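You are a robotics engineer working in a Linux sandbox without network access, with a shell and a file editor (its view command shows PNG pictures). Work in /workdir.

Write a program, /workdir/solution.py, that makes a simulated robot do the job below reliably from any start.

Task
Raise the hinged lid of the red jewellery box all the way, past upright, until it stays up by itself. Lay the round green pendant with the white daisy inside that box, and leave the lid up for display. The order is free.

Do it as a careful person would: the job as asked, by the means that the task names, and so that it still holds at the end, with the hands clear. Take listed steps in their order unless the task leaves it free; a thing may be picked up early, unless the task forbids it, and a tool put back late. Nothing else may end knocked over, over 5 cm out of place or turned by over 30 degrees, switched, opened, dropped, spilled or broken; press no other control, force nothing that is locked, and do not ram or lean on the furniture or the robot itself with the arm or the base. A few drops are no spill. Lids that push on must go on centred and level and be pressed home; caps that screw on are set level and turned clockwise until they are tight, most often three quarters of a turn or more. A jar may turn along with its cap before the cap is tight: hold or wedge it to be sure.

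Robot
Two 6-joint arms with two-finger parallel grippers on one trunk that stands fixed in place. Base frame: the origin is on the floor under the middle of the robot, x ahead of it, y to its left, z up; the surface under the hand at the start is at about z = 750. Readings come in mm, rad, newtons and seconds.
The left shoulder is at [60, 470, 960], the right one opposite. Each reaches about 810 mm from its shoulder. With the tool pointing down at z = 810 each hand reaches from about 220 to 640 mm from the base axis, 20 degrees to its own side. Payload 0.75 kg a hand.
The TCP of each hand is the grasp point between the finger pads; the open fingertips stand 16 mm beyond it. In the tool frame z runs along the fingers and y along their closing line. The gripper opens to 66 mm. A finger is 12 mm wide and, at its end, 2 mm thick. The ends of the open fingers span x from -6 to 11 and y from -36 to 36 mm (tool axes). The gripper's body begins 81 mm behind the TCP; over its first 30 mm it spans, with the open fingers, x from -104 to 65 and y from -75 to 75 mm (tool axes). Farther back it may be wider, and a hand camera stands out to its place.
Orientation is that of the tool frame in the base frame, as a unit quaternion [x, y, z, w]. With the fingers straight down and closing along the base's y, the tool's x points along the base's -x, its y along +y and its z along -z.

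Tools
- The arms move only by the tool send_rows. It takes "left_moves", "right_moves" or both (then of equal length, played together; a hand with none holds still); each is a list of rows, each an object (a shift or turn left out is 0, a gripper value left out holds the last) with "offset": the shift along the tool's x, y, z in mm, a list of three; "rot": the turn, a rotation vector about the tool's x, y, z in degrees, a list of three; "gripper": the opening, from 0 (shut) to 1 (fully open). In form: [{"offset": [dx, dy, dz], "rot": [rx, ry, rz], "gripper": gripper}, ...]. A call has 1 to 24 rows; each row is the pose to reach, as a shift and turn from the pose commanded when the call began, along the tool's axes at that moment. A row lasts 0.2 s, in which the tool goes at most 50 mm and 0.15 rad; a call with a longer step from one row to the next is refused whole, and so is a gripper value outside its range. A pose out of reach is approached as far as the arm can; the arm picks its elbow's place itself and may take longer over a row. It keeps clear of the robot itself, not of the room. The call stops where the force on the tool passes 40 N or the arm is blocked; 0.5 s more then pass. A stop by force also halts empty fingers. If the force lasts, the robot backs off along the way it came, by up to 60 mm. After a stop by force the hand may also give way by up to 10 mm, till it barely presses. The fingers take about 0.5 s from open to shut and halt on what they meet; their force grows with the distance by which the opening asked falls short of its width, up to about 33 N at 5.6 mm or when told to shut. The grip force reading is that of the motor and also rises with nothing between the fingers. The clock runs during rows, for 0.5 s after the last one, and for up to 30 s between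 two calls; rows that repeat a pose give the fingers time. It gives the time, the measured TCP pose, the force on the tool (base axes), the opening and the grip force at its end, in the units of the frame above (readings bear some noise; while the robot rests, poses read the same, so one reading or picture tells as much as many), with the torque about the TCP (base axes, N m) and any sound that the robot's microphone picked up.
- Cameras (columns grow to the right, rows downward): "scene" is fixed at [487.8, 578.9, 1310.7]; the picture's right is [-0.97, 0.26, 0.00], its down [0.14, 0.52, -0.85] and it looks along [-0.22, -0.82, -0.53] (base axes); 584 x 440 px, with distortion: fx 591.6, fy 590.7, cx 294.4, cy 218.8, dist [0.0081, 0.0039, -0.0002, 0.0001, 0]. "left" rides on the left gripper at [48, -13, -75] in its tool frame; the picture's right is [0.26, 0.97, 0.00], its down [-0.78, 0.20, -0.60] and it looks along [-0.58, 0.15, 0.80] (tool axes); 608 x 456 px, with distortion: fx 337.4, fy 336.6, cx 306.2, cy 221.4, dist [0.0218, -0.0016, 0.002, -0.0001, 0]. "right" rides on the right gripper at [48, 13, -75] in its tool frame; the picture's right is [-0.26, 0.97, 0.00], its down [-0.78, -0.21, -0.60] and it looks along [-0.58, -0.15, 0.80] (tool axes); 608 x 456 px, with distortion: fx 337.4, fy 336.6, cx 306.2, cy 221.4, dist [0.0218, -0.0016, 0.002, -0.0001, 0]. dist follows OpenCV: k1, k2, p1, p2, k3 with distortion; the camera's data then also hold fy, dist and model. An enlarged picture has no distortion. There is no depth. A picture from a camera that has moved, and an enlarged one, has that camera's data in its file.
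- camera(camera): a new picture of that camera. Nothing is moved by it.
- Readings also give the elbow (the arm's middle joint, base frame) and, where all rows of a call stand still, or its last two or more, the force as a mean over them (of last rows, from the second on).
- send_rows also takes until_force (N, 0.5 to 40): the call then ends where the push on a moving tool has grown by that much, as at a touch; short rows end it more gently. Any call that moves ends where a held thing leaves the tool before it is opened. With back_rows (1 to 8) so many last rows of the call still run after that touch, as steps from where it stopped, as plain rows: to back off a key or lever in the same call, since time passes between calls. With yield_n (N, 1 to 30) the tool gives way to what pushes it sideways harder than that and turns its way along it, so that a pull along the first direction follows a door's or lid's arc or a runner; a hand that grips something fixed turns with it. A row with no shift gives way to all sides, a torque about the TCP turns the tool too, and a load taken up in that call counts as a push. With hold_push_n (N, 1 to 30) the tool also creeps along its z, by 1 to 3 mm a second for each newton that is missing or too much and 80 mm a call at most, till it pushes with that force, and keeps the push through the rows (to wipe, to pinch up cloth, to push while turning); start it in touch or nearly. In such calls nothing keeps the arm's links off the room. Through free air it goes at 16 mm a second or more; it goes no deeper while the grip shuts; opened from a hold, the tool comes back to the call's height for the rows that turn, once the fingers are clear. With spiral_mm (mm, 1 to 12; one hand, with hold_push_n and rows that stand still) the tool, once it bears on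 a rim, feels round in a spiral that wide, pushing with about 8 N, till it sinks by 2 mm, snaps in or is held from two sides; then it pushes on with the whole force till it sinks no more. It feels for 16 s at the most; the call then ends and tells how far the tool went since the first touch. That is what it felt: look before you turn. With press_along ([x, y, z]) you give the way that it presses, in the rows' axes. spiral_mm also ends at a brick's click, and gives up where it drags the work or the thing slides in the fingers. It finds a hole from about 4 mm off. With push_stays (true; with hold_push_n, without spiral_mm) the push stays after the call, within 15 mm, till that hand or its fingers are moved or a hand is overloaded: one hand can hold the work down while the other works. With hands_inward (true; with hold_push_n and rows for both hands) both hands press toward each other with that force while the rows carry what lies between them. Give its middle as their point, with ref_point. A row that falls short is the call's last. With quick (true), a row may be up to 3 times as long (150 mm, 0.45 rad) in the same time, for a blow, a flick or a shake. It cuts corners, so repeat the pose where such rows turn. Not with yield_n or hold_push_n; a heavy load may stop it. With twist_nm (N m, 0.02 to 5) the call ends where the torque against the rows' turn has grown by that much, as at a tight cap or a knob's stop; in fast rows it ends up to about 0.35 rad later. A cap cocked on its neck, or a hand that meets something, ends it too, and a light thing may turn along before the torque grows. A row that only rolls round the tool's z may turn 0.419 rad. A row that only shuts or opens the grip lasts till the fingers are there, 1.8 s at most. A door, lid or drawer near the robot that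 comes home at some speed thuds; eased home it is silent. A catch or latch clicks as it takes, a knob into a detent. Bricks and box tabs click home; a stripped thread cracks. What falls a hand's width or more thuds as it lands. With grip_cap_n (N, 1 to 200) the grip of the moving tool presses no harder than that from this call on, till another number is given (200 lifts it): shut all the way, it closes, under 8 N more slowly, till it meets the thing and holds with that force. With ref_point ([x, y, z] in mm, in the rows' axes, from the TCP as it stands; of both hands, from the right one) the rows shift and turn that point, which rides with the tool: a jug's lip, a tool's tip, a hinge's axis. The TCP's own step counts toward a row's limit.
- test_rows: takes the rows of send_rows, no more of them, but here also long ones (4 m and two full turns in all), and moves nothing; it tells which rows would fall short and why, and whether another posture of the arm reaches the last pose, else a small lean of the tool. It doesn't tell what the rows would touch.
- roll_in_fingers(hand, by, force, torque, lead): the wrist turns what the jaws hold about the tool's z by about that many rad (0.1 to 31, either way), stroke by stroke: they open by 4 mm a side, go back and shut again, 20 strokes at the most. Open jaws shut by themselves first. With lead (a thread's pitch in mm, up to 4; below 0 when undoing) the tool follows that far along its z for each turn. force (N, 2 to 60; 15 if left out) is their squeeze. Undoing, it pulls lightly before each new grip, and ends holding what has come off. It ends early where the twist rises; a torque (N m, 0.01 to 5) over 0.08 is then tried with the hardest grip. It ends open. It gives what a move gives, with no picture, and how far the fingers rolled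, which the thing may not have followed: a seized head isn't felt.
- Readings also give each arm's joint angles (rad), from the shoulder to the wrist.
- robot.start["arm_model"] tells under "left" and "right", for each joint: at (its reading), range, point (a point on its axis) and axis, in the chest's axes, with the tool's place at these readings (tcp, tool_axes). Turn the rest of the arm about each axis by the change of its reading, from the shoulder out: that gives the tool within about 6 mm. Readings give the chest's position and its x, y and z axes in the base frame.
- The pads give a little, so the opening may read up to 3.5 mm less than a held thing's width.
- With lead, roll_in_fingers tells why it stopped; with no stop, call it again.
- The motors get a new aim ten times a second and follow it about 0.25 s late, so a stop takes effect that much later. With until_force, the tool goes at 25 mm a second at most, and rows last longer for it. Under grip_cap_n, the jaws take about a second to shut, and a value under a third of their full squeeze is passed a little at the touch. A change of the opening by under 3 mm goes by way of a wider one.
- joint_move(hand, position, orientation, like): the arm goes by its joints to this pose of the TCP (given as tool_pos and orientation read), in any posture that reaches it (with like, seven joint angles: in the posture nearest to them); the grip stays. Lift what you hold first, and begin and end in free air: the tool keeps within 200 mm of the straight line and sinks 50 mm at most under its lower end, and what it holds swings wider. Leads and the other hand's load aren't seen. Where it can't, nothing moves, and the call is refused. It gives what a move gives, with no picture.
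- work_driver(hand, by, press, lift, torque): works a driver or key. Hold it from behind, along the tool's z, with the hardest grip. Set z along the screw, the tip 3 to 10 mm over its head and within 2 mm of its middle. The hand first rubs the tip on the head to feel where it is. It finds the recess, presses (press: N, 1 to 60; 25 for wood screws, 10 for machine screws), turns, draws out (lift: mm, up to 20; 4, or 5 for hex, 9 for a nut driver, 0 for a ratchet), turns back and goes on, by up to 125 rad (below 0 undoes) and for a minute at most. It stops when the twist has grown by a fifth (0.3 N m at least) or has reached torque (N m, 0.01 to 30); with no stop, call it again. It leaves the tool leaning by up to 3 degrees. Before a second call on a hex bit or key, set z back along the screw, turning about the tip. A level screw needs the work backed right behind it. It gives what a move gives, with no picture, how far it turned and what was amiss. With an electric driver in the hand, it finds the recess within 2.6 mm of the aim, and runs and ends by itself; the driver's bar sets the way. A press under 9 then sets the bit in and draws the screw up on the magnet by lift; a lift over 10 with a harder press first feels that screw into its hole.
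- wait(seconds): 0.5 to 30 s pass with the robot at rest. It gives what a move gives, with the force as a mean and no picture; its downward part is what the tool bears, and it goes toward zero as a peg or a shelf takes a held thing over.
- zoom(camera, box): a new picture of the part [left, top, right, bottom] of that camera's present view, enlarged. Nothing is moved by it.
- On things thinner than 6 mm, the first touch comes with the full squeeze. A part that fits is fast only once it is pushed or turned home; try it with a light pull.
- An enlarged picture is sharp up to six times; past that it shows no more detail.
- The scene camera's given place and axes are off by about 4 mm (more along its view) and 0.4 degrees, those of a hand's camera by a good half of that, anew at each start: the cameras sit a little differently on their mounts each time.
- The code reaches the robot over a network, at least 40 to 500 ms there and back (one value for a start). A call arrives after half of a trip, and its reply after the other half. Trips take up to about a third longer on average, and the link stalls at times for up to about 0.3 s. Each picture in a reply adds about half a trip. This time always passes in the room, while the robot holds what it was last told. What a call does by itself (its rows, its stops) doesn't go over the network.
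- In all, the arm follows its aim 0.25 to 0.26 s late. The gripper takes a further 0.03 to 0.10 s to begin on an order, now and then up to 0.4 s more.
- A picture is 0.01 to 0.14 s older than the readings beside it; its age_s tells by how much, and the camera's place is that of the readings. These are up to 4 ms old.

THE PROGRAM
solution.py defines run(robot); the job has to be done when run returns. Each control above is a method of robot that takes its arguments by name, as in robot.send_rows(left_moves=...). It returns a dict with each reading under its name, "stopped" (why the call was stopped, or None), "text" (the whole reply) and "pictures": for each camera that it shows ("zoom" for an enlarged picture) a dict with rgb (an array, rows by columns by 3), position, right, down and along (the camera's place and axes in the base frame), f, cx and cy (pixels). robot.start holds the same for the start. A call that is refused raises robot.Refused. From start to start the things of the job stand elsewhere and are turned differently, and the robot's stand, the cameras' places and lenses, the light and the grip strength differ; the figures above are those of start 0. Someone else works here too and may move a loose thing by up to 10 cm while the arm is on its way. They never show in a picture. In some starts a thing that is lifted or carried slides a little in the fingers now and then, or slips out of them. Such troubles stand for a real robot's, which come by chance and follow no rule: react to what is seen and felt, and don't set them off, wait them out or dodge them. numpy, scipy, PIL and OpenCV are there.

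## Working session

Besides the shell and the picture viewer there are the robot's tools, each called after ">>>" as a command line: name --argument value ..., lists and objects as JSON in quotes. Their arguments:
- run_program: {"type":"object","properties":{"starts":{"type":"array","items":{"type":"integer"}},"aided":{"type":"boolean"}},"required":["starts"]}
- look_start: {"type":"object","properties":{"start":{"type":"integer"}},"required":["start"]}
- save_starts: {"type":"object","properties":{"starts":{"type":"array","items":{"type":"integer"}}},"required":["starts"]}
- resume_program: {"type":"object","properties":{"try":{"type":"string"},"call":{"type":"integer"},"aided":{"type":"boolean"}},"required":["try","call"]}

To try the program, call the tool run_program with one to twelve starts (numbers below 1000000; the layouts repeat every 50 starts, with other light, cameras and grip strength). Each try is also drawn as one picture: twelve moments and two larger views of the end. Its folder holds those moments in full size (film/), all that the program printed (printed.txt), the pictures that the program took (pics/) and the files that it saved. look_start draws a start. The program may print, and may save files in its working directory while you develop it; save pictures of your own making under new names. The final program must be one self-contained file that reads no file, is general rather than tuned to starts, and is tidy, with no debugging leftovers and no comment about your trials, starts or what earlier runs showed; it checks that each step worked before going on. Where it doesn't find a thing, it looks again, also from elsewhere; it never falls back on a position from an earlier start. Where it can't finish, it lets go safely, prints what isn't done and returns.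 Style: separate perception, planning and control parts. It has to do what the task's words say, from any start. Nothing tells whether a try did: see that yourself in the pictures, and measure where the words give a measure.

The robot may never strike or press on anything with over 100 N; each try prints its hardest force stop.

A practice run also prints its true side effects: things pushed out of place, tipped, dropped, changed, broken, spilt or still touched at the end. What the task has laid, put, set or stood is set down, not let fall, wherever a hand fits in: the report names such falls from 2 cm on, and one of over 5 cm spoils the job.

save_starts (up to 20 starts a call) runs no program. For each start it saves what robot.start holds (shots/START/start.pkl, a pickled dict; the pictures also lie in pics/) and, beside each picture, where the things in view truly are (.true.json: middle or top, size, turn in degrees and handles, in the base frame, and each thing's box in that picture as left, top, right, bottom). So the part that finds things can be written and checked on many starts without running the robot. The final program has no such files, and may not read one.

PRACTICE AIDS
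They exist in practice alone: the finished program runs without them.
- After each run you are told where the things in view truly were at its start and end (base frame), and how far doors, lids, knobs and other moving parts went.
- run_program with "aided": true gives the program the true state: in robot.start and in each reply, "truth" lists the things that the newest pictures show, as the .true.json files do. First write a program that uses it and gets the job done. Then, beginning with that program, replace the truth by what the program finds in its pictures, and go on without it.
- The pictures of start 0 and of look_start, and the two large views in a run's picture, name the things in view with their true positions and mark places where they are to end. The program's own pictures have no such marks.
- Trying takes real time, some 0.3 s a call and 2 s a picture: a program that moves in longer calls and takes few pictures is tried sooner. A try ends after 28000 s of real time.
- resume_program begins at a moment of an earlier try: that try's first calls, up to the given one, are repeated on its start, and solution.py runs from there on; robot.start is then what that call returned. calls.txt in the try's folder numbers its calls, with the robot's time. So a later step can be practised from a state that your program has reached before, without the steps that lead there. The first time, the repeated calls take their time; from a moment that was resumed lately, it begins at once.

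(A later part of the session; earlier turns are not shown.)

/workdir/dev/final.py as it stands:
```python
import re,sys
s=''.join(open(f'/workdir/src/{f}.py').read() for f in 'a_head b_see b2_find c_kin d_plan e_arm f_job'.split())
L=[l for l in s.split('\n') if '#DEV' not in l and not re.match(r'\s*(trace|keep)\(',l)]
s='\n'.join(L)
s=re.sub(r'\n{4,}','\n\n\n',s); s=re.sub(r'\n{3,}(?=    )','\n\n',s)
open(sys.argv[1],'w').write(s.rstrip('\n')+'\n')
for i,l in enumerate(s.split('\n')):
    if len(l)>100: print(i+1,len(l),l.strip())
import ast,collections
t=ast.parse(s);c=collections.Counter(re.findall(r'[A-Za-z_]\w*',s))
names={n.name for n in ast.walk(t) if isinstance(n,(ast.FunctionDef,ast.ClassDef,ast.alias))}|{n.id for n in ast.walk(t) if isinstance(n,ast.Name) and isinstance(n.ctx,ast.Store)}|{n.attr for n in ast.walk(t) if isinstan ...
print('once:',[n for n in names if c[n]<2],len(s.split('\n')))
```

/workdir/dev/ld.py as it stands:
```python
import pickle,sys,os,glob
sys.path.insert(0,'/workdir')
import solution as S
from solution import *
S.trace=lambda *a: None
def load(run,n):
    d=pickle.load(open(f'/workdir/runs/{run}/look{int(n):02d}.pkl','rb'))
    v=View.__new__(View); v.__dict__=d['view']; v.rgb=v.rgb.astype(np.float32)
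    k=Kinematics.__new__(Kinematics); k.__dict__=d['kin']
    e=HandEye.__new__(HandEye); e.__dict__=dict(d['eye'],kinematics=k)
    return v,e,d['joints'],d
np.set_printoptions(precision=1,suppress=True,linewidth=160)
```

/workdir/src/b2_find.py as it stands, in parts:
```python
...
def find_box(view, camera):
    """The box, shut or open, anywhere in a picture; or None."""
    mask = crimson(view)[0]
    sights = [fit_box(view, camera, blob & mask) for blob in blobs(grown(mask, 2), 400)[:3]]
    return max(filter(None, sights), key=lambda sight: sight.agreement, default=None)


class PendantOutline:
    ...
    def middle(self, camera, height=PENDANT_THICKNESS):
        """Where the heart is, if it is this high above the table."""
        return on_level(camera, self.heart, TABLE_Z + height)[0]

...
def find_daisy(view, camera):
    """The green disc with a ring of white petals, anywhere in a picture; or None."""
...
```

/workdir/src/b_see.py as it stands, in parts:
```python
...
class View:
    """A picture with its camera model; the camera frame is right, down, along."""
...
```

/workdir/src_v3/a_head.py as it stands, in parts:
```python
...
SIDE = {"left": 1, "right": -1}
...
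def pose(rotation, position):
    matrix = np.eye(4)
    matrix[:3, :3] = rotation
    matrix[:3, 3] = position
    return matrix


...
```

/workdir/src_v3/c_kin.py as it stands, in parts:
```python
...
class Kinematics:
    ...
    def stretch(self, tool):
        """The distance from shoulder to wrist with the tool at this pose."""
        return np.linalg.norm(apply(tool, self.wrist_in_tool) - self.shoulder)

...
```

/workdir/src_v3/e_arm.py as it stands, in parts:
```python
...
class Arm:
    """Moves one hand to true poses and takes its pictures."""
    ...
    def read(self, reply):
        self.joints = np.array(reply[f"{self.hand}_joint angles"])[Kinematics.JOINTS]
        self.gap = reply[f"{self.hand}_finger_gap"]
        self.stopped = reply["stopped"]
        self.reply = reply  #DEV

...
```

View /workdir/runs/025_start177/film.png

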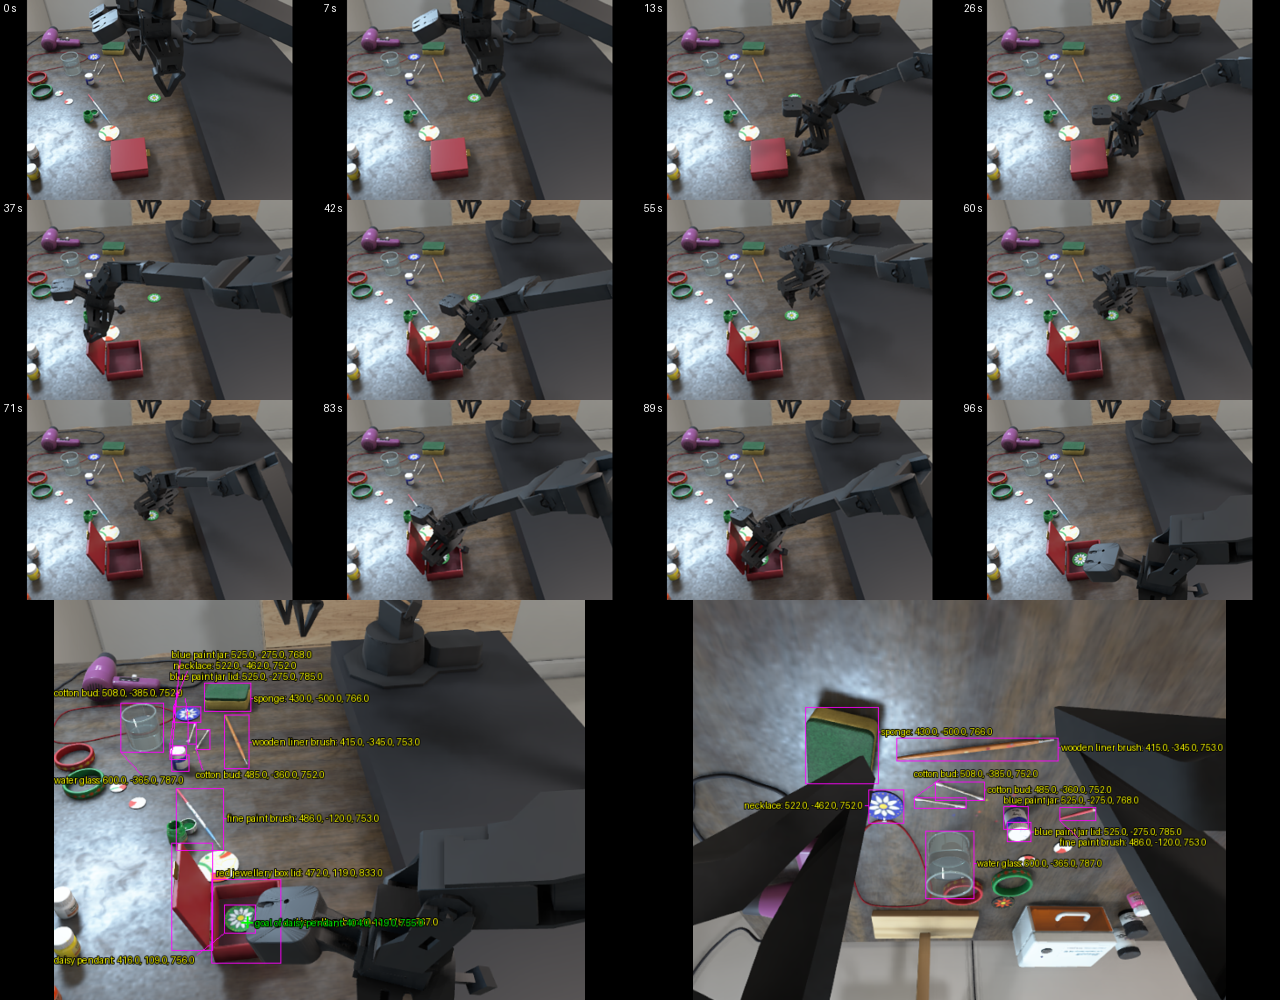

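>>> run_program --starts '[201,202,204,207,208,209,212,214,223,230,236,237]'

```text
start 201: the program ran to its end; ended at 141 s after 93 calls; force stops 0; side effects: none; picture: runs/026_start201/film.png
truly, at the start (base frame, mm): red jewellery box lid middle [439.0, 70.0, 788.0], turned to -0.0 degrees (shut 0.0, open 105.0); daisy pendant middle [418.0, -143.0, 751.0], turned -15.0 degrees; red jewellery box inside top [440.0, 70.0, 755.0], turned -90.0 degrees; half-painted pendant middle [500.0, -51.0, 751.0], turned -90.0 degrees; red jewellery box middle [440.0, 70.0, 767.0], turned -90.0 degrees; fine paint brush middle [536.0, -170.0, 753.0], turned 117.0 degrees; green paint jar middle [568.0, -120.0, 768.0], turned -98.0 degrees; green paint jar lid middle [552.0, -147.0, 755.0], turned -90.0 degrees; blue paint jar lid middle [575.0, -325.0, 785.0], turned -80.0 degrees; blue paint jar middle [575.0, -325.0, 768.0], turned -80.0 degrees; flat paint brush middle [455.0, 285.0, 754.0], turned -98.0 degrees; wooden liner brush middle [465.0, -395.0, 753.0], turned 103.0 degrees; red and white earring middle [647.0, -224.0, 751.0], turned 122.0 degrees; resin brush middle [488.0, 285.0, 753.0], turned -94.0 degrees; cotton bud middle [535.0, -410.0, 752.0], turned 70.0 degrees; white paint jar lid middle [722.0, 5.0, 785.0], turned -98.0 degrees
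truly, at the end (base frame, mm): red jewellery box lid middle [509.0, 65.0, 833.0], turned to 104.9 degrees (shut 0.0, open 105.0); daisy pendant middle [448.0, 58.0, 756.0], turned 20.0 degrees; red jewellery box inside top [441.0, 66.0, 755.0], turned -90.0 degrees; wooden liner brush middle [465.0, -395.0, 753.0], turned 103.0 degrees; flat paint brush middle [455.0, 285.0, 754.0], turned -98.0 degrees; resin brush middle [488.0, 285.0, 753.0], turned -94.0 degrees; sponge middle [480.0, -550.0, 766.0]; cotton bud middle [535.0, -410.0, 752.0], turned 70.0 degrees; cotton bud middle [558.0, -435.0, 752.0], turned 81.0 degrees; blue paint jar lid middle [575.0, -325.0, 785.0], turned -80.0 degrees; blue paint jar middle [575.0, -325.0, 768.0], turned -80.0 degrees; necklace middle [572.0, -512.0, 752.0], turned -90.0 degrees; mixing dish middle [590.0, 250.0, 763.0], turned -60.0 degrees; fine paint brush middle [536.0, -170.0, 753.0], turned 117.0 degrees; water glass middle [650.0, -415.0, 787.0], turned -90.0 degrees; red jewellery box middle [441.0, 66.0, 767.0], turned -90.0 degrees
truly, parts that move: red jewellery box lid turns from 0 (shut) to 105 (open) degrees: -0 at the start, -0 to 105 on the way, 104.9 at the end; banding wheel turns from 0 (shut) to 360 (open) degrees: -0 at the start, -0 to -0 on the way, -0 at the end
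Setback: stopped in row 7 (right hand): the held thing left the tool; the commanded pose is now the measured one
Setback: stopped in row 11 (left hand): the held thing left the tool; the commanded pose is now the measured one
Done: the lid is up and the pendant lies in the box, face up.

start 202: the program ran to its end; ended at 107 s after 57 calls; force stops 0; side effects: none; picture: runs/026_start202/film.png
truly, at the start (base frame, mm): red jewellery box lid middle [389.0, 70.0, 788.0], turned to -0.0 degrees (shut 0.0, open 105.0); daisy pendant middle [323.0, -216.0, 751.0], turned -77.0 degrees; red jewellery box inside top [390.0, 70.0, 755.0], turned -90.0 degrees; red jewellery box middle [390.0, 70.0, 767.0], turned -90.0 degrees; flat paint brush middle [405.0, 285.0, 754.0], turned -98.0 degrees; resin brush middle [438.0, 285.0, 753.0], turned -94.0 degrees; mixing dish middle [540.0, 250.0, 763.0], turned -60.0 degrees; half-painted pendant middle [450.0, -51.0, 751.0], turned -90.0 degrees; orange paint jar lid middle [664.0, 153.0, 785.0], turned -124.0 degrees; yellow paint jar lid middle [655.0, 78.0, 785.0], turned -68.0 degrees; fine paint brush middle [486.0, -170.0, 753.0], turned 117.0 degrees; orange paint jar middle [664.0, 153.0, 768.0], turned -124.0 degrees; green paint jar middle [518.0, -120.0, 768.0], turned -98.0 degrees; green paint jar lid middle [502.0, -147.0, 755.0], turned -90.0 degrees; square pendant blank middle [600.0, 360.0, 752.0], turned -84.0 degrees; yellow paint jar middle [655.0, 78.0, 768.0], turned -68.0 degrees
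truly, at the end (base frame, mm): red jewellery box lid middle [459.0, 68.0, 833.0], turned to 105.0 degrees (shut 0.0, open 105.0); daisy pendant middle [400.0, 81.0, 756.0], turned -99.0 degrees; red jewellery box inside top [391.0, 69.0, 755.0], turned -90.0 degrees; wooden liner brush middle [415.0, -395.0, 753.0], turned 103.0 degrees; flat paint brush middle [405.0, 285.0, 754.0], turned -98.0 degrees; yellow pendant middle [480.0, 510.0, 805.0], turned -90.0 degrees; banding wheel middle [480.0, 510.0, 798.0], turned to -0.0 degrees (shut 0.0, open 360.0); resin brush middle [438.0, 285.0, 753.0], turned -94.0 degrees; sponge middle [430.0, -550.0, 766.0]; pencil middle [380.0, 570.0, 754.0], turned -86.0 degrees; cotton bud middle [485.0, -410.0, 752.0], turned 70.0 degrees; blue paint jar lid middle [525.0, -325.0, 785.0], turned -80.0 degrees; banding wheel base middle [480.0, 510.0, 768.0], turned -90.0 degrees; cotton bud middle [508.0, -435.0, 752.0], turned 81.0 degrees; blue paint jar middle [525.0, -325.0, 768.0], turned -80.0 degrees; necklace middle [522.0, -512.0, 752.0], turned -90.0 degrees
truly, parts that move: red jewellery box lid turns from 0 (shut) to 105 (open) degrees: -0 at the start, -0 to 105 on the way, 105 at the end; banding wheel turns from 0 (shut) to 360 (open) degrees: -0 at the start, -0 to -0 on the way, -0 at the end
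Setback: the pendant has moved
Done: the lid is up and the pendant lies in the box, face up.

start 204: the program ran to its end; ended at 131 s after 73 calls; force stops 0; side effects: none; picture: runs/026_start204/film.png
truly, at the start (base frame, mm): red jewellery box lid middle [389.0, 70.0, 788.0], turned to -0.0 degrees (shut 0.0, open 105.0); daisy pendant middle [350.0, -75.0, 751.0], turned -89.0 degrees; red jewellery box inside top [390.0, 70.0, 755.0], turned -90.0 degrees; half-painted pendant middle [450.0, -51.0, 751.0], turned -90.0 degrees; flat paint brush middle [405.0, 285.0, 754.0], turned -98.0 degrees; resin brush middle [438.0, 285.0, 753.0], turned -94.0 degrees; fine paint brush middle [486.0, -170.0, 753.0], turned 117.0 degrees; green paint jar middle [518.0, -120.0, 768.0], turned -98.0 degrees; green paint jar lid middle [502.0, -147.0, 755.0], turned -90.0 degrees; red jewellery box middle [390.0, 70.0, 767.0], turned -90.0 degrees; mixing dish middle [540.0, 250.0, 763.0], turned -60.0 degrees; blue paint jar lid middle [525.0, -325.0, 785.0], turned -80.0 degrees; yellow pendant middle [480.0, 510.0, 805.0], turned -90.0 degrees; blue paint jar middle [525.0, -325.0, 768.0], turned -80.0 degrees; banding wheel middle [480.0, 510.0, 798.0], turned to -0.0 degrees (shut 0.0, open 360.0); square pendant blank middle [600.0, 360.0, 752.0], turned -84.0 degrees
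truly, at the end (base frame, mm): red jewellery box lid middle [465.0, 71.0, 833.0], turned to 105.0 degrees (shut 0.0, open 105.0); red jewellery box inside top [397.0, 71.0, 755.0], turned -90.0 degrees; wooden liner brush middle [415.0, -395.0, 753.0], turned 103.0 degrees; flat paint brush middle [405.0, 285.0, 754.0], turned -98.0 degrees; resin brush middle [438.0, 285.0, 753.0], turned -94.0 degrees; sponge middle [430.0, -550.0, 766.0]; cotton bud middle [485.0, -410.0, 752.0], turned 70.0 degrees; blue paint jar lid middle [525.0, -325.0, 785.0], turned -80.0 degrees; cotton bud middle [508.0, -435.0, 752.0], turned 81.0 degrees; blue paint jar middle [525.0, -325.0, 768.0], turned -80.0 degrees; necklace middle [522.0, -512.0, 752.0], turned -90.0 degrees; mixing dish middle [540.0, 250.0, 763.0], turned -60.0 degrees; water glass middle [600.0, -415.0, 787.0], turned -90.0 degrees; fine paint brush middle [486.0, -170.0, 753.0], turned 117.0 degrees; green paint jar lid middle [502.0, -147.0, 755.0], turned -90.0 degrees; red jewellery box middle [397.0, 71.0, 767.0], turned -90.0 degrees
truly, parts that move: red jewellery box lid turns from 0 (shut) to 105 (open) degrees: -0 at the start, -0 to 105 on the way, 105 at the end; banding wheel turns from 0 (shut) to 360 (open) degrees: -0 at the start, -0 to -0 on the way, -0 at the end
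Setback: the pendant is not where it was
Done: the lid is up and the pendant lies in the box, face up.

start 207: the program ran to its end; ended at 98 s after 57 calls; force stops 0; side effects: none; picture: runs/026_start207/film.png
truly, at the start (base frame, mm): red jewellery box lid middle [439.0, 20.0, 788.0], turned to -0.0 degrees (shut 0.0, open 105.0); daisy pendant middle [407.0, -170.0, 751.0], turned 77.0 degrees; red jewellery box inside top [440.0, 20.0, 755.0], turned -90.0 degrees; half-painted pendant middle [500.0, -101.0, 751.0], turned -90.0 degrees; red jewellery box middle [440.0, 20.0, 767.0], turned -90.0 degrees; fine paint brush middle [536.0, -220.0, 753.0], turned 117.0 degrees; green paint jar middle [568.0, -170.0, 768.0], turned -98.0 degrees; green paint jar lid middle [552.0, -197.0, 755.0], turned -90.0 degrees; flat paint brush middle [455.0, 235.0, 754.0], turned -98.0 degrees; resin brush middle [488.0, 235.0, 753.0], turned -94.0 degrees; blue paint jar lid middle [575.0, -375.0, 785.0], turned -80.0 degrees; blue paint jar middle [575.0, -375.0, 768.0], turned -80.0 degrees; wooden liner brush middle [465.0, -445.0, 753.0], turned 103.0 degrees; mixing dish middle [590.0, 200.0, 763.0], turned -60.0 degrees; red and white earring middle [647.0, -274.0, 751.0], turned 122.0 degrees
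truly, at the end (base frame, mm): red jewellery box lid middle [512.0, 19.0, 833.0], turned to 105.0 degrees (shut 0.0, open 105.0); daisy pendant middle [454.0, 30.0, 756.0], turned 77.0 degrees; red jewellery box inside top [444.0, 20.0, 755.0], turned -91.0 degrees; wooden liner brush middle [465.0, -445.0, 753.0], turned 103.0 degrees; pencil middle [430.0, 520.0, 754.0], turned -86.0 degrees; yellow pendant middle [530.0, 460.0, 805.0], turned -90.0 degrees; banding wheel middle [530.0, 460.0, 798.0], turned to -0.0 degrees (shut 0.0, open 360.0); flat paint brush middle [455.0, 235.0, 754.0], turned -98.0 degrees; banding wheel base middle [530.0, 460.0, 768.0], turned -90.0 degrees; cotton bud middle [535.0, -460.0, 752.0], turned 70.0 degrees; resin brush middle [488.0, 235.0, 753.0], turned -94.0 degrees; blue paint jar lid middle [575.0, -375.0, 785.0], turned -80.0 degrees; sponge middle [480.0, -600.0, 766.0]; blue paint jar middle [575.0, -375.0, 768.0], turned -80.0 degrees; cotton bud middle [558.0, -485.0, 752.0], turned 81.0 degrees; fine paint brush middle [536.0, -220.0, 753.0], turned 117.0 degrees
truly, parts that move: red jewellery box lid turns from 0 (shut) to 105 (open) degrees: -0 at the start, -0 to 105 on the way, 105 at the end; banding wheel turns from 0 (shut) to 360 (open) degrees: -0 at the start, -0 to -0 on the way, -0 at the end
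Done: the lid is up and the pendant lies in the box, face up.

start 208: the program ran to its end; ended at 90 s after 57 calls; force stops 0; side effects: none; picture: runs/026_start208/film.png
truly, at the start (base frame, mm): red jewellery box lid middle [389.0, 20.0, 788.0], turned to -0.0 degrees (shut 0.0, open 105.0); daisy pendant middle [348.0, -134.0, 751.0], turned -100.0 degrees; red jewellery box inside top [390.0, 20.0, 755.0], turned -90.0 degrees; red jewellery box middle [390.0, 20.0, 767.0], turned -90.0 degrees; flat paint brush middle [405.0, 235.0, 754.0], turned -98.0 degrees; resin brush middle [438.0, 235.0, 753.0], turned -94.0 degrees; half-painted pendant middle [450.0, -101.0, 751.0], turned -90.0 degrees; mixing dish middle [540.0, 200.0, 763.0], turned -60.0 degrees; green paint jar middle [518.0, -170.0, 768.0], turned -98.0 degrees; fine paint brush middle [486.0, -220.0, 753.0], turned 117.0 degrees; green paint jar lid middle [502.0, -197.0, 755.0], turned -90.0 degrees; blue paint jar lid middle [525.0, -375.0, 785.0], turned -80.0 degrees; orange paint jar lid middle [664.0, 103.0, 785.0], turned -124.0 degrees; yellow paint jar lid middle [655.0, 28.0, 785.0], turned -68.0 degrees; square pendant blank middle [600.0, 310.0, 752.0], turned -84.0 degrees; blue paint jar middle [525.0, -375.0, 768.0], turned -80.0 degrees
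truly, at the end (base frame, mm): red jewellery box lid middle [461.0, 18.0, 833.0], turned to 105.0 degrees (shut 0.0, open 105.0); daisy pendant middle [403.0, 29.0, 756.0], turned -110.0 degrees; red jewellery box inside top [393.0, 18.0, 755.0], turned -89.0 degrees; wooden liner brush middle [415.0, -445.0, 753.0], turned 103.0 degrees; flat paint brush middle [405.0, 235.0, 754.0], turned -98.0 degrees; cotton bud middle [485.0, -460.0, 752.0], turned 70.0 degrees; blue paint jar lid middle [525.0, -375.0, 785.0], turned -80.0 degrees; resin brush middle [438.0, 235.0, 753.0], turned -94.0 degrees; blue paint jar middle [525.0, -375.0, 768.0], turned -80.0 degrees; sponge middle [430.0, -600.0, 766.0]; cotton bud middle [508.0, -485.0, 752.0], turned 81.0 degrees; fine paint brush middle [486.0, -220.0, 753.0], turned 117.0 degrees; necklace middle [522.0, -562.0, 752.0], turned -90.0 degrees; green paint jar lid middle [502.0, -197.0, 755.0], turned -90.0 degrees; water glass middle [600.0, -465.0, 787.0], turned -90.0 degrees; green paint jar middle [518.0, -170.0, 768.0], turned -98.0 degrees
truly, parts that move: red jewellery box lid turns from 0 (shut) to 105 (open) degrees: -0 at the start, -0 to 105 on the way, 105 at the end; banding wheel turns from 0 (shut) to 360 (open) degrees: -0 at the start, -0 to -0 on the way, -0 at the end
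Done: the lid is up and the pendant lies in the box, face up.

start 209: the program ran to its end; ended at 89 s after 56 calls; force stops 0; side effects: none; picture: runs/026_start209/film.png
truly, at the start (base frame, mm): red jewellery box lid middle [439.0, 120.0, 788.0], turned to -0.0 degrees (shut 0.0, open 105.0); daisy pendant middle [295.0, -70.0, 751.0], turned -49.0 degrees; red jewellery box inside top [440.0, 120.0, 755.0], turned -90.0 degrees; red jewellery box middle [440.0, 120.0, 767.0], turned -90.0 degrees; flat paint brush middle [455.0, 335.0, 754.0], turned -98.0 degrees; resin brush middle [488.0, 335.0, 753.0], turned -94.0 degrees; mixing dish middle [590.0, 300.0, 763.0], turned -60.0 degrees; half-painted pendant middle [500.0, -1.0, 751.0], turned -90.0 degrees; fine paint brush middle [536.0, -120.0, 753.0], turned 117.0 degrees; orange paint jar lid middle [714.0, 203.0, 785.0], turned -124.0 degrees; yellow paint jar lid middle [705.0, 128.0, 785.0], turned -68.0 degrees; green paint jar middle [568.0, -70.0, 768.0], turned -98.0 degrees; green paint jar lid middle [552.0, -97.0, 755.0], turned -90.0 degrees; orange paint jar middle [714.0, 203.0, 768.0], turned -124.0 degrees; yellow paint jar middle [705.0, 128.0, 768.0], turned -68.0 degrees; square pendant blank middle [650.0, 410.0, 752.0], turned -84.0 degrees
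truly, at the end (base frame, mm): red jewellery box lid middle [511.0, 119.0, 833.0], turned to 104.3 degrees (shut 0.0, open 105.0); daisy pendant middle [453.0, 112.0, 756.0], turned -36.0 degrees; red jewellery box inside top [443.0, 118.0, 755.0], turned -90.0 degrees; wooden liner brush middle [465.0, -345.0, 753.0], turned 103.0 degrees; flat paint brush middle [455.0, 335.0, 754.0], turned -98.0 degrees; sponge middle [480.0, -500.0, 766.0]; resin brush middle [488.0, 335.0, 753.0], turned -94.0 degrees; cotton bud middle [535.0, -360.0, 752.0], turned 70.0 degrees; cotton bud middle [558.0, -385.0, 752.0], turned 81.0 degrees; blue paint jar lid middle [575.0, -275.0, 785.0], turned -80.0 degrees; necklace middle [572.0, -462.0, 752.0], turned -90.0 degrees; blue paint jar middle [575.0, -275.0, 768.0], turned -80.0 degrees; red jewellery box middle [443.0, 118.0, 767.0], turned -90.0 degrees; mixing dish middle [590.0, 300.0, 763.0], turned -60.0 degrees; water glass middle [650.0, -365.0, 787.0], turned -90.0 degrees; fine paint brush middle [536.0, -120.0, 753.0], turned 117.0 degrees
truly, parts that move: red jewellery box lid turns from 0 (shut) to 105 (open) degrees: -0 at the start, -0 to 105 on the way, 104.3 at the end
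Setback: the pendant is not where it was
Done: the lid is up and the pendant lies in the box, face up.

start 212: the program ran to its end; ended at 143 s after 75 calls; force stops 0; side effects: none; picture: runs/026_start212/film.png
truly, at the start (base frame, mm): red jewellery box lid middle [389.0, 70.0, 788.0], turned to -0.0 degrees (shut 0.0, open 105.0); daisy pendant middle [308.0, -105.0, 751.0], turned 64.0 degrees; red jewellery box inside top [390.0, 70.0, 755.0], turned -90.0 degrees; half-painted pendant middle [450.0, -51.0, 751.0], turned -90.0 degrees; flat paint brush middle [405.0, 285.0, 754.0], turned -98.0 degrees; resin brush middle [438.0, 285.0, 753.0], turned -94.0 degrees; red jewellery box middle [390.0, 70.0, 767.0], turned -90.0 degrees; green paint jar middle [518.0, -120.0, 768.0], turned -98.0 degrees; fine paint brush middle [486.0, -170.0, 753.0], turned 117.0 degrees; green paint jar lid middle [502.0, -147.0, 755.0], turned -90.0 degrees; mixing dish middle [540.0, 250.0, 763.0], turned -60.0 degrees; blue paint jar lid middle [525.0, -325.0, 785.0], turned -80.0 degrees; blue paint jar middle [525.0, -325.0, 768.0], turned -80.0 degrees; orange paint jar lid middle [664.0, 153.0, 785.0], turned -124.0 degrees; red and white earring middle [597.0, -224.0, 751.0], turned 122.0 degrees; yellow pendant middle [480.0, 510.0, 805.0], turned -90.0 degrees
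truly, at the end (base frame, mm): red jewellery box lid middle [469.0, 68.0, 833.0], turned to 105.0 degrees (shut 0.0, open 105.0); daisy pendant middle [405.0, 59.0, 756.0], turned 44.0 degrees; red jewellery box inside top [400.0, 68.0, 755.0], turned -90.0 degrees; wooden liner brush middle [415.0, -395.0, 753.0], turned 103.0 degrees; flat paint brush middle [405.0, 285.0, 754.0], turned -98.0 degrees; resin brush middle [438.0, 285.0, 753.0], turned -94.0 degrees; sponge middle [430.0, -550.0, 766.0]; cotton bud middle [485.0, -410.0, 752.0], turned 70.0 degrees; blue paint jar lid middle [525.0, -325.0, 785.0], turned -80.0 degrees; cotton bud middle [508.0, -435.0, 752.0], turned 81.0 degrees; blue paint jar middle [525.0, -325.0, 768.0], turned -80.0 degrees; necklace middle [522.0, -512.0, 752.0], turned -90.0 degrees; mixing dish middle [540.0, 250.0, 763.0], turned -60.0 degrees; water glass middle [600.0, -415.0, 787.0], turned -90.0 degrees; fine paint brush middle [486.0, -170.0, 753.0], turned 117.0 degrees; green paint jar lid middle [502.0, -147.0, 755.0], turned -90.0 degrees
truly, parts that move: red jewellery box lid turns from 0 (shut) to 105 (open) degrees: -0 at the start, -0 to 105 on the way, 105 at the end; banding wheel turns from 0 (shut) to 360 (open) degrees: -0 at the start, -0 to -0 on the way, -0 at the end
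Setback: stopped in row 10 (right hand): the held thing left the tool; the commanded pose is now the measured one
Setback: stopped in row 10 (left hand): the held thing left the tool; the commanded pose is now the measured one
Done: the lid is up and the pendant lies in the box, face up.

start 214: the program ran to its end; ended at 114 s after 60 calls; force stops 0; side effects: none; picture: runs/026_start214/film.png
truly, at the start (base frame, mm): red jewellery box lid middle [389.0, 70.0, 788.0], turned to -0.0 degrees (shut 0.0, open 105.0); daisy pendant middle [319.0, -147.0, 751.0], turned -132.0 degrees; red jewellery box inside top [390.0, 70.0, 755.0], turned -90.0 degrees; half-painted pendant middle [450.0, -51.0, 751.0], turned -90.0 degrees; red jewellery box middle [390.0, 70.0, 767.0], turned -90.0 degrees; fine paint brush middle [486.0, -170.0, 753.0], turned 117.0 degrees; green paint jar middle [518.0, -120.0, 768.0], turned -98.0 degrees; green paint jar lid middle [502.0, -147.0, 755.0], turned -90.0 degrees; flat paint brush middle [405.0, 285.0, 754.0], turned -98.0 degrees; resin brush middle [438.0, 285.0, 753.0], turned -94.0 degrees; mixing dish middle [540.0, 250.0, 763.0], turned -60.0 degrees; blue paint jar middle [525.0, -325.0, 768.0], turned -80.0 degrees; red and white earring middle [597.0, -224.0, 751.0], turned 122.0 degrees; wooden liner brush middle [415.0, -395.0, 753.0], turned 103.0 degrees; yellow paint jar lid middle [655.0, 78.0, 785.0], turned -68.0 degrees; orange paint jar lid middle [664.0, 153.0, 785.0], turned -124.0 degrees
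truly, at the end (base frame, mm): red jewellery box lid middle [460.0, 69.0, 833.0], turned to 105.0 degrees (shut 0.0, open 105.0); red jewellery box inside top [392.0, 69.0, 755.0], turned -90.0 degrees; wooden liner brush middle [415.0, -395.0, 753.0], turned 103.0 degrees; flat paint brush middle [405.0, 285.0, 754.0], turned -98.0 degrees; sponge middle [430.0, -550.0, 766.0]; resin brush middle [438.0, 285.0, 753.0], turned -94.0 degrees; cotton bud middle [485.0, -410.0, 752.0], turned 70.0 degrees; blue paint jar lid middle [525.0, -325.0, 785.0], turned -80.0 degrees; cotton bud middle [508.0, -435.0, 752.0], turned 81.0 degrees; blue paint jar middle [525.0, -325.0, 768.0], turned -80.0 degrees; necklace middle [522.0, -512.0, 752.0], turned -90.0 degrees; water glass middle [600.0, -415.0, 787.0], turned -90.0 degrees; mixing dish middle [540.0, 250.0, 763.0], turned -60.0 degrees; fine paint brush middle [486.0, -170.0, 753.0], turned 117.0 degrees; green paint jar lid middle [502.0, -147.0, 755.0], turned -90.0 degrees; red jewellery box middle [392.0, 69.0, 767.0], turned -90.0 degrees
truly, parts that move: red jewellery box lid turns from 0 (shut) to 105 (open) degrees: -0 at the start, -0 to 105 on the way, 105 at the end; banding wheel turns from 0 (shut) to 360 (open) degrees: -0 at the start, -0 to -0 on the way, -0 at the end
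Setback: the pendant is not where it was
Done: the lid is up and the pendant lies in the box, face up.

start 223: the program ran to its end; ended at 93 s after 50 calls; force stops 0; side effects: none; picture: runs/026_start223/film.png
truly, at the start (base frame, mm): red jewellery box lid middle [389.0, 70.0, 788.0], turned to -0.0 degrees (shut 0.0, open 105.0); daisy pendant middle [221.0, -42.0, 751.0], turned 60.0 degrees; red jewellery box inside top [390.0, 70.0, 755.0], turned -90.0 degrees; flat paint brush middle [405.0, 285.0, 754.0], turned -98.0 degrees; resin brush middle [438.0, 285.0, 753.0], turned -94.0 degrees; mixing dish middle [540.0, 250.0, 763.0], turned -60.0 degrees; red jewellery box middle [390.0, 70.0, 767.0], turned -90.0 degrees; half-painted pendant middle [450.0, -51.0, 751.0], turned -90.0 degrees; fine paint brush middle [486.0, -170.0, 753.0], turned 117.0 degrees; green paint jar middle [518.0, -120.0, 768.0], turned -98.0 degrees; green paint jar lid middle [502.0, -147.0, 755.0], turned -90.0 degrees; square pendant blank middle [600.0, 360.0, 752.0], turned -84.0 degrees; orange paint jar lid middle [664.0, 153.0, 785.0], turned -124.0 degrees; yellow pendant middle [480.0, 510.0, 805.0], turned -90.0 degrees; banding wheel middle [480.0, 510.0, 798.0], turned to -0.0 degrees (shut 0.0, open 360.0); blue paint jar lid middle [525.0, -325.0, 785.0], turned -80.0 degrees
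truly, at the end (base frame, mm): red jewellery box lid middle [465.0, 67.0, 833.0], turned to 105.0 degrees (shut 0.0, open 105.0); daisy pendant middle [407.0, 74.0, 756.0], turned -58.0 degrees; red jewellery box inside top [397.0, 68.0, 755.0], turned -91.0 degrees; wooden liner brush middle [415.0, -395.0, 753.0], turned 103.0 degrees; flat paint brush middle [405.0, 285.0, 754.0], turned -98.0 degrees; resin brush middle [438.0, 285.0, 753.0], turned -94.0 degrees; sponge middle [430.0, -550.0, 766.0]; cotton bud middle [485.0, -410.0, 752.0], turned 70.0 degrees; blue paint jar lid middle [525.0, -325.0, 785.0], turned -80.0 degrees; cotton bud middle [508.0, -435.0, 752.0], turned 81.0 degrees; blue paint jar middle [525.0, -325.0, 768.0], turned -80.0 degrees; necklace middle [522.0, -512.0, 752.0], turned -90.0 degrees; mixing dish middle [540.0, 250.0, 763.0], turned -60.0 degrees; water glass middle [600.0, -415.0, 787.0], turned -90.0 degrees; fine paint brush middle [486.0, -170.0, 753.0], turned 117.0 degrees; green paint jar lid middle [502.0, -147.0, 755.0], turned -90.0 degrees
truly, parts that move: red jewellery box lid turns from 0 (shut) to 105 (open) degrees: -0 at the start, -0 to 105 on the way, 105 at the end; banding wheel turns from 0 (shut) to 360 (open) degrees: -0 at the start, -0 to -0 on the way, -0 at the end
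Done: the lid is up and the pendant lies in the box, face up.

start 230: the program ran to its end; ended at 129 s after 87 calls; force stops 0; side effects: none; picture: runs/026_start230/film.png
truly, at the start (base frame, mm): red jewellery box lid middle [439.0, 70.0, 788.0], turned to -0.0 degrees (shut 0.0, open 105.0); daisy pendant middle [326.0, -44.0, 751.0], turned -92.0 degrees; red jewellery box inside top [440.0, 70.0, 755.0], turned -90.0 degrees; half-painted pendant middle [500.0, -51.0, 751.0], turned -90.0 degrees; red jewellery box middle [440.0, 70.0, 767.0], turned -90.0 degrees; fine paint brush middle [536.0, -170.0, 753.0], turned 117.0 degrees; green paint jar middle [568.0, -120.0, 768.0], turned -98.0 degrees; green paint jar lid middle [552.0, -147.0, 755.0], turned -90.0 degrees; flat paint brush middle [455.0, 285.0, 754.0], turned -98.0 degrees; resin brush middle [488.0, 285.0, 753.0], turned -94.0 degrees; blue paint jar lid middle [575.0, -325.0, 785.0], turned -80.0 degrees; blue paint jar middle [575.0, -325.0, 768.0], turned -80.0 degrees; wooden liner brush middle [465.0, -395.0, 753.0], turned 103.0 degrees; mixing dish middle [590.0, 250.0, 763.0], turned -60.0 degrees; red and white earring middle [647.0, -224.0, 751.0], turned 122.0 degrees; banding wheel middle [530.0, 510.0, 798.0], turned to -0.0 degrees (shut 0.0, open 360.0)
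truly, at the end (base frame, mm): red jewellery box lid middle [515.0, 71.0, 833.0], turned to 104.9 degrees (shut 0.0, open 105.0); daisy pendant middle [452.0, 69.0, 756.0], turned -66.0 degrees; red jewellery box inside top [447.0, 71.0, 755.0], turned -90.0 degrees; wooden liner brush middle [465.0, -395.0, 753.0], turned 103.0 degrees; flat paint brush middle [455.0, 285.0, 754.0], turned -98.0 degrees; resin brush middle [488.0, 285.0, 753.0], turned -94.0 degrees; sponge middle [480.0, -550.0, 766.0]; cotton bud middle [535.0, -410.0, 752.0], turned 70.0 degrees; cotton bud middle [558.0, -435.0, 752.0], turned 81.0 degrees; blue paint jar lid middle [575.0, -325.0, 785.0], turned -80.0 degrees; blue paint jar middle [575.0, -325.0, 768.0], turned -80.0 degrees; necklace middle [572.0, -512.0, 752.0], turned -90.0 degrees; mixing dish middle [590.0, 250.0, 763.0], turned -60.0 degrees; fine paint brush middle [536.0, -170.0, 753.0], turned 117.0 degrees; water glass middle [650.0, -415.0, 787.0], turned -90.0 degrees; red jewellery box middle [447.0, 71.0, 767.0], turned -90.0 degrees
truly, parts that move: red jewellery box lid turns from 0 (shut) to 105 (open) degrees: -0 at the start, -0 to 105 on the way, 104.9 at the end; banding wheel turns from 0 (shut) to 360 (open) degrees: -0 at the start, -0 to -0 on the way, -0 at the end
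Setback: stopped in row 9 (left hand): the held thing left the tool; the commanded pose is now the measured one
Done: the lid is up and the pendant lies in the box, face up.

start 236: the program ran to its end; ended at 151 s after 83 calls; force stops 0; side effects: none; picture: runs/026_start236/film.png
truly, at the start (base frame, mm): red jewellery box lid middle [389.0, 70.0, 788.0], turned to -0.0 degrees (shut 0.0, open 105.0); daisy pendant middle [412.0, -121.0, 751.0], turned 170.0 degrees; red jewellery box inside top [390.0, 70.0, 755.0], turned -90.0 degrees; half-painted pendant middle [450.0, -51.0, 751.0], turned -90.0 degrees; fine paint brush middle [486.0, -170.0, 753.0], turned 117.0 degrees; green paint jar middle [518.0, -120.0, 768.0], turned -98.0 degrees; green paint jar lid middle [502.0, -147.0, 755.0], turned -90.0 degrees; red jewellery box middle [390.0, 70.0, 767.0], turned -90.0 degrees; flat paint brush middle [405.0, 285.0, 754.0], turned -98.0 degrees; resin brush middle [438.0, 285.0, 753.0], turned -94.0 degrees; red and white earring middle [597.0, -224.0, 751.0], turned 122.0 degrees; wooden liner brush middle [415.0, -395.0, 753.0], turned 103.0 degrees; mixing dish middle [540.0, 250.0, 763.0], turned -60.0 degrees; cotton bud middle [485.0, -410.0, 752.0], turned 70.0 degrees
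truly, at the end (base frame, mm): red jewellery box lid middle [461.0, 71.0, 833.0], turned to 104.4 degrees (shut 0.0, open 105.0); daisy pendant middle [400.0, 76.0, 756.0], turned -178.0 degrees; red jewellery box inside top [393.0, 71.0, 755.0], turned -90.0 degrees; wooden liner brush middle [415.0, -395.0, 753.0], turned 103.0 degrees; flat paint brush middle [405.0, 285.0, 754.0], turned -98.0 degrees; banding wheel middle [480.0, 510.0, 798.0], turned to -0.0 degrees (shut 0.0, open 360.0); sponge middle [430.0, -550.0, 766.0]; resin brush middle [438.0, 285.0, 753.0], turned -94.0 degrees; pencil middle [380.0, 570.0, 754.0], turned -86.0 degrees; cotton bud middle [485.0, -410.0, 752.0], turned 70.0 degrees; banding wheel base middle [480.0, 510.0, 768.0], turned -90.0 degrees; blue paint jar lid middle [525.0, -325.0, 785.0], turned -80.0 degrees; cotton bud middle [508.0, -435.0, 752.0], turned 81.0 degrees; blue paint jar middle [525.0, -325.0, 768.0], turned -80.0 degrees; necklace middle [522.0, -512.0, 752.0], turned -90.0 degrees; mixing dish middle [540.0, 250.0, 763.0], turned -60.0 degrees
truly, parts that move: red jewellery box lid turns from 0 (shut) to 105 (open) degrees: -0 at the start, -0 to 105 on the way, 104.4 at the end; banding wheel turns from 0 (shut) to 360 (open) degrees: -0 at the start, -0 to -0 on the way, -0 at the end
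Setback: stopped in row 9 (right hand): the held thing left the tool; the commanded pose is now the measured one
Done: the lid is up and the pendant lies in the box, face up.

start 237: the program ran to its end; ended at 105 s after 53 calls; force stops 0; side effects: none; picture: runs/026_start237/film.png
truly, at the start (base frame, mm): red jewellery box lid middle [489.0, 70.0, 788.0], turned to -0.0 degrees (shut 0.0, open 105.0); daisy pendant middle [304.0, -59.0, 751.0], turned -7.0 degrees; red jewellery box inside top [490.0, 70.0, 755.0], turned -90.0 degrees; red jewellery box middle [490.0, 70.0, 767.0], turned -90.0 degrees; half-painted pendant middle [550.0, -51.0, 751.0], turned -90.0 degrees; fine paint brush middle [586.0, -170.0, 753.0], turned 117.0 degrees; green paint jar middle [618.0, -120.0, 768.0], turned -98.0 degrees; green paint jar lid middle [602.0, -147.0, 755.0], turned -90.0 degrees; flat paint brush middle [505.0, 285.0, 754.0], turned -98.0 degrees; resin brush middle [538.0, 285.0, 753.0], turned -94.0 degrees; wooden liner brush middle [515.0, -395.0, 753.0], turned 103.0 degrees
truly, at the end (base frame, mm): red jewellery box lid middle [562.0, 70.0, 833.0], turned to 105.0 degrees (shut 0.0, open 105.0); daisy pendant middle [502.0, 65.0, 756.0], turned 23.0 degrees; red jewellery box inside top [494.0, 69.0, 755.0], turned -89.0 degrees; wooden liner brush middle [515.0, -395.0, 753.0], turned 103.0 degrees; flat paint brush middle [505.0, 285.0, 754.0], turned -98.0 degrees; sponge middle [530.0, -550.0, 766.0]; resin brush middle [538.0, 285.0, 753.0], turned -94.0 degrees; cotton bud middle [585.0, -410.0, 752.0], turned 70.0 degrees; cotton bud middle [608.0, -435.0, 752.0], turned 81.0 degrees; blue paint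 jar lid middle [625.0, -325.0, 785.0], turned -80.0 degrees; blue paint jar middle [625.0, -325.0, 768.0], turned -80.0 degrees; necklace middle [622.0, -512.0, 752.0], turned -90.0 degrees; fine paint brush middle [586.0, -170.0, 753.0], turned 117.0 degrees
truly, parts that move: red jewellery box lid turns from 0 (shut) to 105 (open) degrees: -0 at the start, -0 to 105 on the way, 105 at the end
Done: the lid is up and the pendant lies in the box, face up.
```

```bash
cd /workdir && python3 - <<'E'
import cv2,numpy as np,glob,pickle
ims=[]
for s in (204,214):
    f=sorted(glob.glob(f'runs/026_start{s}/look*.pkl'))[-1]
    ims.append(cv2.resize(pickle.load(open(f,'rb'))['view']['rgb'].astype(np.float32).clip(0,255).astype(np.uint8)[...,::-1],(456,342)))
    ims.append(cv2.resize(cv2.imread(sorted(glob.glob(f'runs/026_start{s}/film/*'))[11]),(456,342)))
cv2.imwrite('dev/m.png',np.vstack([np.hstack(ims[:2]),np.hstack(ims[2:])]))
P=np.array([pickle.load(open(f,'rb'))['pictures']['scene']['position'] for f in glob.glob('shots/*/start.pkl')])
print(P.min(0),P.max(0),P.mean(0))
E
grep confirm runs/026_start2{04,14}/trace.txt
```

```text
[-200.7 -602.2 1305.3] [1072.6  648.7 1858.9] [ 583.76557377  -44.83278689 1480.77540984]
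runs/026_start204/trace.txt:confirm [8.1 7.1 4.9] 105.31
runs/026_start214/trace.txt:confirm [8.1 6.3 4.8] 105.38
```

View /workdir/dev/m.png

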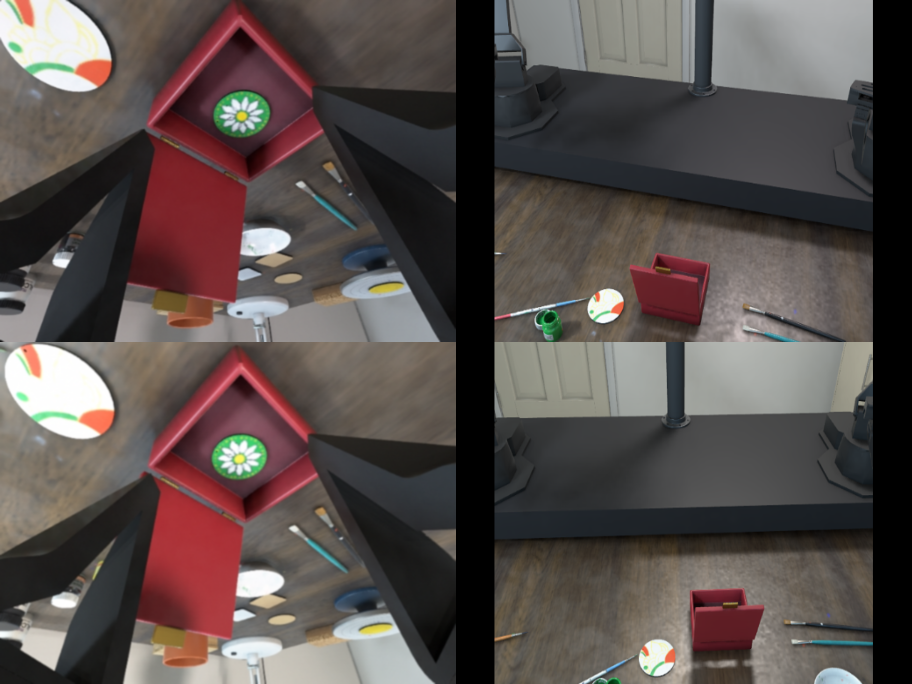

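```bash
cd /workdir && python3 dev/final.py solution.py && wc -l solution.py && grep -nE 'trace|keep\(|DEV|pickle|open\(|lagdata' solution.py; python3 -c "import solution" && python3 -m pyflakes solution.py 2>&1 | head; grep -n '#' solution.py | grep -v -- '-----'
```

```text
once: ['run', 'numpy'] 1680
1679 solution.py
python3.13: No module named pyflakes
20:# Shapes and geometry
27:# Box frame: origin under its middle, x from the tab to the hinge, z up.
41:# Tool frame: the middle between the ends of the fingers.
138:# Perception
675:# Planning
682:    POSTURE = (0.8, 0.3, 1.3, 0.0, 1.55, 0.8)  # elbow up, fingers down
744:SEARCH_PLACES = ((240, 0), (260, 200), (460, 250), (500, 50))  # x, and y to the hand's own side
754:Placing = namedtuple("Placing", "spot yaw lean in_box")  # in the box frame
1115:# Control
1281:# The job
1300:    # Moving about
1332:    # Looking
1421:    # Steps
```

>>> save_starts --starts '[250,251,252,253,254,255,256,257,258,259,260,261,262,263,264,265,266,267,268,269]'

```text
shots/250: start.pkl, pics/000_scene.true.json, pics/000_right.true.json, pics/000_left.true.json
shots/251: start.pkl, pics/000_scene.true.json, pics/000_right.true.json, pics/000_left.true.json
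shots/252: start.pkl, pics/000_scene.true.json, pics/000_right.true.json, pics/000_left.true.json
shots/253: start.pkl, pics/000_scene.true.json, pics/000_right.true.json, pics/000_left.true.json
shots/254: start.pkl, pics/000_scene.true.json, pics/000_right.true.json, pics/000_left.true.json
shots/255: start.pkl, pics/000_scene.true.json, pics/000_right.true.json, pics/000_left.true.json
shots/256: start.pkl, pics/000_scene.true.json, pics/000_right.true.json, pics/000_left.true.json
shots/257: start.pkl, pics/000_scene.true.json, pics/000_right.true.json, pics/000_left.true.json
shots/258: start.pkl, pics/000_scene.true.json, pics/000_right.true.json, pics/000_left.true.json
shots/259: start.pkl, pics/000_scene.true.json, pics/000_right.true.json, pics/000_left.true.json
shots/260: start.pkl, pics/000_scene.true.json, pics/000_right.true.json, pics/000_left.true.json
shots/261: start.pkl, pics/000_scene.true.json, pics/000_right.true.json, pics/000_left.true.json
shots/262: start.pkl, pics/000_scene.true.json, pics/000_right.true.json, pics/000_left.true.json
shots/263: start.pkl, pics/000_scene.true.json, pics/000_right.true.json, pics/000_left.true.json
shots/264: start.pkl, pics/000_scene.true.json, pics/000_right.true.json, pics/000_left.true.json
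shots/265: start.pkl, pics/000_scene.true.json, pics/000_right.true.json, pics/000_left.true.json
shots/266: start.pkl, pics/000_scene.true.json, pics/000_right.true.json, pics/000_left.true.json
shots/267: start.pkl, pics/000_scene.true.json, pics/000_right.true.json, pics/000_left.true.json
shots/268: start.pkl, pics/000_scene.true.json, pics/000_right.true.json, pics/000_left.true.json
shots/269: start.pkl, pics/000_scene.true.json, pics/000_right.true.json, pics/000_left.true.json
```

>>> save_starts --starts '[270,271,272,273,274,275,276,277,278,279,280,281,282,283,284,285,286,287,288,289]'

```text
shots/270: start.pkl, pics/000_scene.true.json, pics/000_right.true.json, pics/000_left.true.json
shots/271: start.pkl, pics/000_scene.true.json, pics/000_right.true.json, pics/000_left.true.json
shots/272: start.pkl, pics/000_scene.true.json, pics/000_right.true.json, pics/000_left.true.json
shots/273: start.pkl, pics/000_scene.true.json, pics/000_right.true.json, pics/000_left.true.json
shots/274: start.pkl, pics/000_scene.true.json, pics/000_right.true.json, pics/000_left.true.json
shots/275: start.pkl, pics/000_scene.true.json, pics/000_right.true.json, pics/000_left.true.json
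shots/276: start.pkl, pics/000_scene.true.json, pics/000_right.true.json, pics/000_left.true.json
shots/277: start.pkl, pics/000_scene.true.json, pics/000_right.true.json, pics/000_left.true.json
shots/278: start.pkl, pics/000_scene.true.json, pics/000_right.true.json, pics/000_left.true.json
shots/279: start.pkl, pics/000_scene.true.json, pics/000_right.true.json, pics/000_left.true.json
shots/280: start.pkl, pics/000_scene.true.json, pics/000_right.true.json, pics/000_left.true.json
shots/281: start.pkl, pics/000_scene.true.json, pics/000_right.true.json, pics/000_left.true.json
shots/282: start.pkl, pics/000_scene.true.json, pics/000_right.true.json, pics/000_left.true.json
shots/283: start.pkl, pics/000_scene.true.json, pics/000_right.true.json, pics/000_left.true.json
shots/284: start.pkl, pics/000_scene.true.json, pics/000_right.true.json, pics/000_left.true.json
shots/285: start.pkl, pics/000_scene.true.json, pics/000_right.true.json, pics/000_left.true.json
shots/286: start.pkl, pics/000_scene.true.json, pics/000_right.true.json, pics/000_left.true.json
shots/287: start.pkl, pics/000_scene.true.json, pics/000_right.true.json, pics/000_left.true.json
shots/288: start.pkl, pics/000_scene.true.json, pics/000_right.true.json, pics/000_left.true.json
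shots/289: start.pkl, pics/000_scene.true.json, pics/000_right.true.json, pics/000_left.true.json
```

```bash
cd /workdir && cat > dev/hard.py <<'E'
exec(open('dev/ld.py').read())
import json
from multiprocessing import Pool
class R: pass
def one(n):
    r=R(); r.start=pickle.load(open(f'shots/{n}/start.pkl','rb'))
    arms=[Arm(r,h) for h in SIDE]
    P=r.start['pictures']; v=View(P['scene'])
    b=find_box(v,v.pose); p=find_daisy(v,v.pose)
    truth={}
    for f in glob.glob(f'shots/{n}/pics/*.true.json'):
        t=json.load(open(f)); t=t if isinstance(t,list) else t.get('things',t)
        for x in (t if isinstance(t,list) else [dict(y,name=k) for k,y in t.items()]): truth[x['name']]=x
    eb=None if not b else round(float(np.linalg.norm(b.pose[:2,3]-truth['red jewellery box']['middle'][:2])),1)
    ep=None if not p else (round(float(np.linalg.norm(p.middle(v.pose)[:2]-truth['daisy pendant']['middle'][:2])),1) if 'daisy pendant' in truth else -1)
    out=dict(n=n,box=eb,pend=ep,mount=[round(float(a.mount_score),2) for a in arms])
    out['clip']=[round(float((np.asarray(P[c]['rgb']).min(2)>248).mean()),3) for c in SIDE]
    out['med']=[int(np.median(P[c]['rgb'])) for c in SIDE]
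    out['cast']=[round(float(np.log(np.median(P[c]['rgb'][:150,:,0])/np.median(P[c]['rgb'][:150,:,2]))),2) for c in SIDE]
    out['stretch']=[int(a.kinematics.stretch(a.tool)) for a in arms]
    return out
if __name__=='__main__':
    N=[int(x) for x in os.listdir('shots') if int(x)>=200]
    with Pool() as p: O=p.map(one,N)
    def show(t,key,k=4):
        print(t)
        for o in sorted(O,key=key)[:k]: print('  ',*o.values())
    show('box',lambda o:-(999 if o['box'] is None else o['box']),6)
    show('pend',lambda o:-(50 if o['pend'] is None else o['pend']),4)
    show('mount',lambda o:min(o['mount']))
    show('clip',lambda o:-max(o['clip']),3)
    show('dark',lambda o:min(o['med']),3)
    show('warm',lambda o:-max(o['cast']),2)
    show('cold',lambda o:min(o['cast']),2)
    show('stretch',lambda o:-max(o['stretch']),2)
    show('short',lambda o:min(o['stretch']),2)
E
export OMP_NUM_THREADS=1 OPENBLAS_NUM_THREADS=1; time python3 dev/hard.py
```

```text
multiprocessing.pool.RemoteTraceback: 
"""
Traceback (most recent call last):
  File "/workdir/dev/hard.py", line 14, in one
    eb=None if not b else round(float(np.linalg.norm(b.pose[:2,3]-truth['red jewellery box']['middle'][:2])),1)
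                                                                  ~~~~~~~~~~~~~~~~~~~~~~~~~~^^^^^^^^^^
KeyError: 'middle'
"""

The above exception was the direct cause of the following exception:

Traceback (most recent call last):
  File "/workdir/dev/hard.py", line 24, in <module>
    with Pool() as p: O=p.map(one,N)
                        ~~~~~^^^^^^^
KeyError: 'middle'

real	0m5.183s
user	0m8.622s
sys	0m0.871s
```

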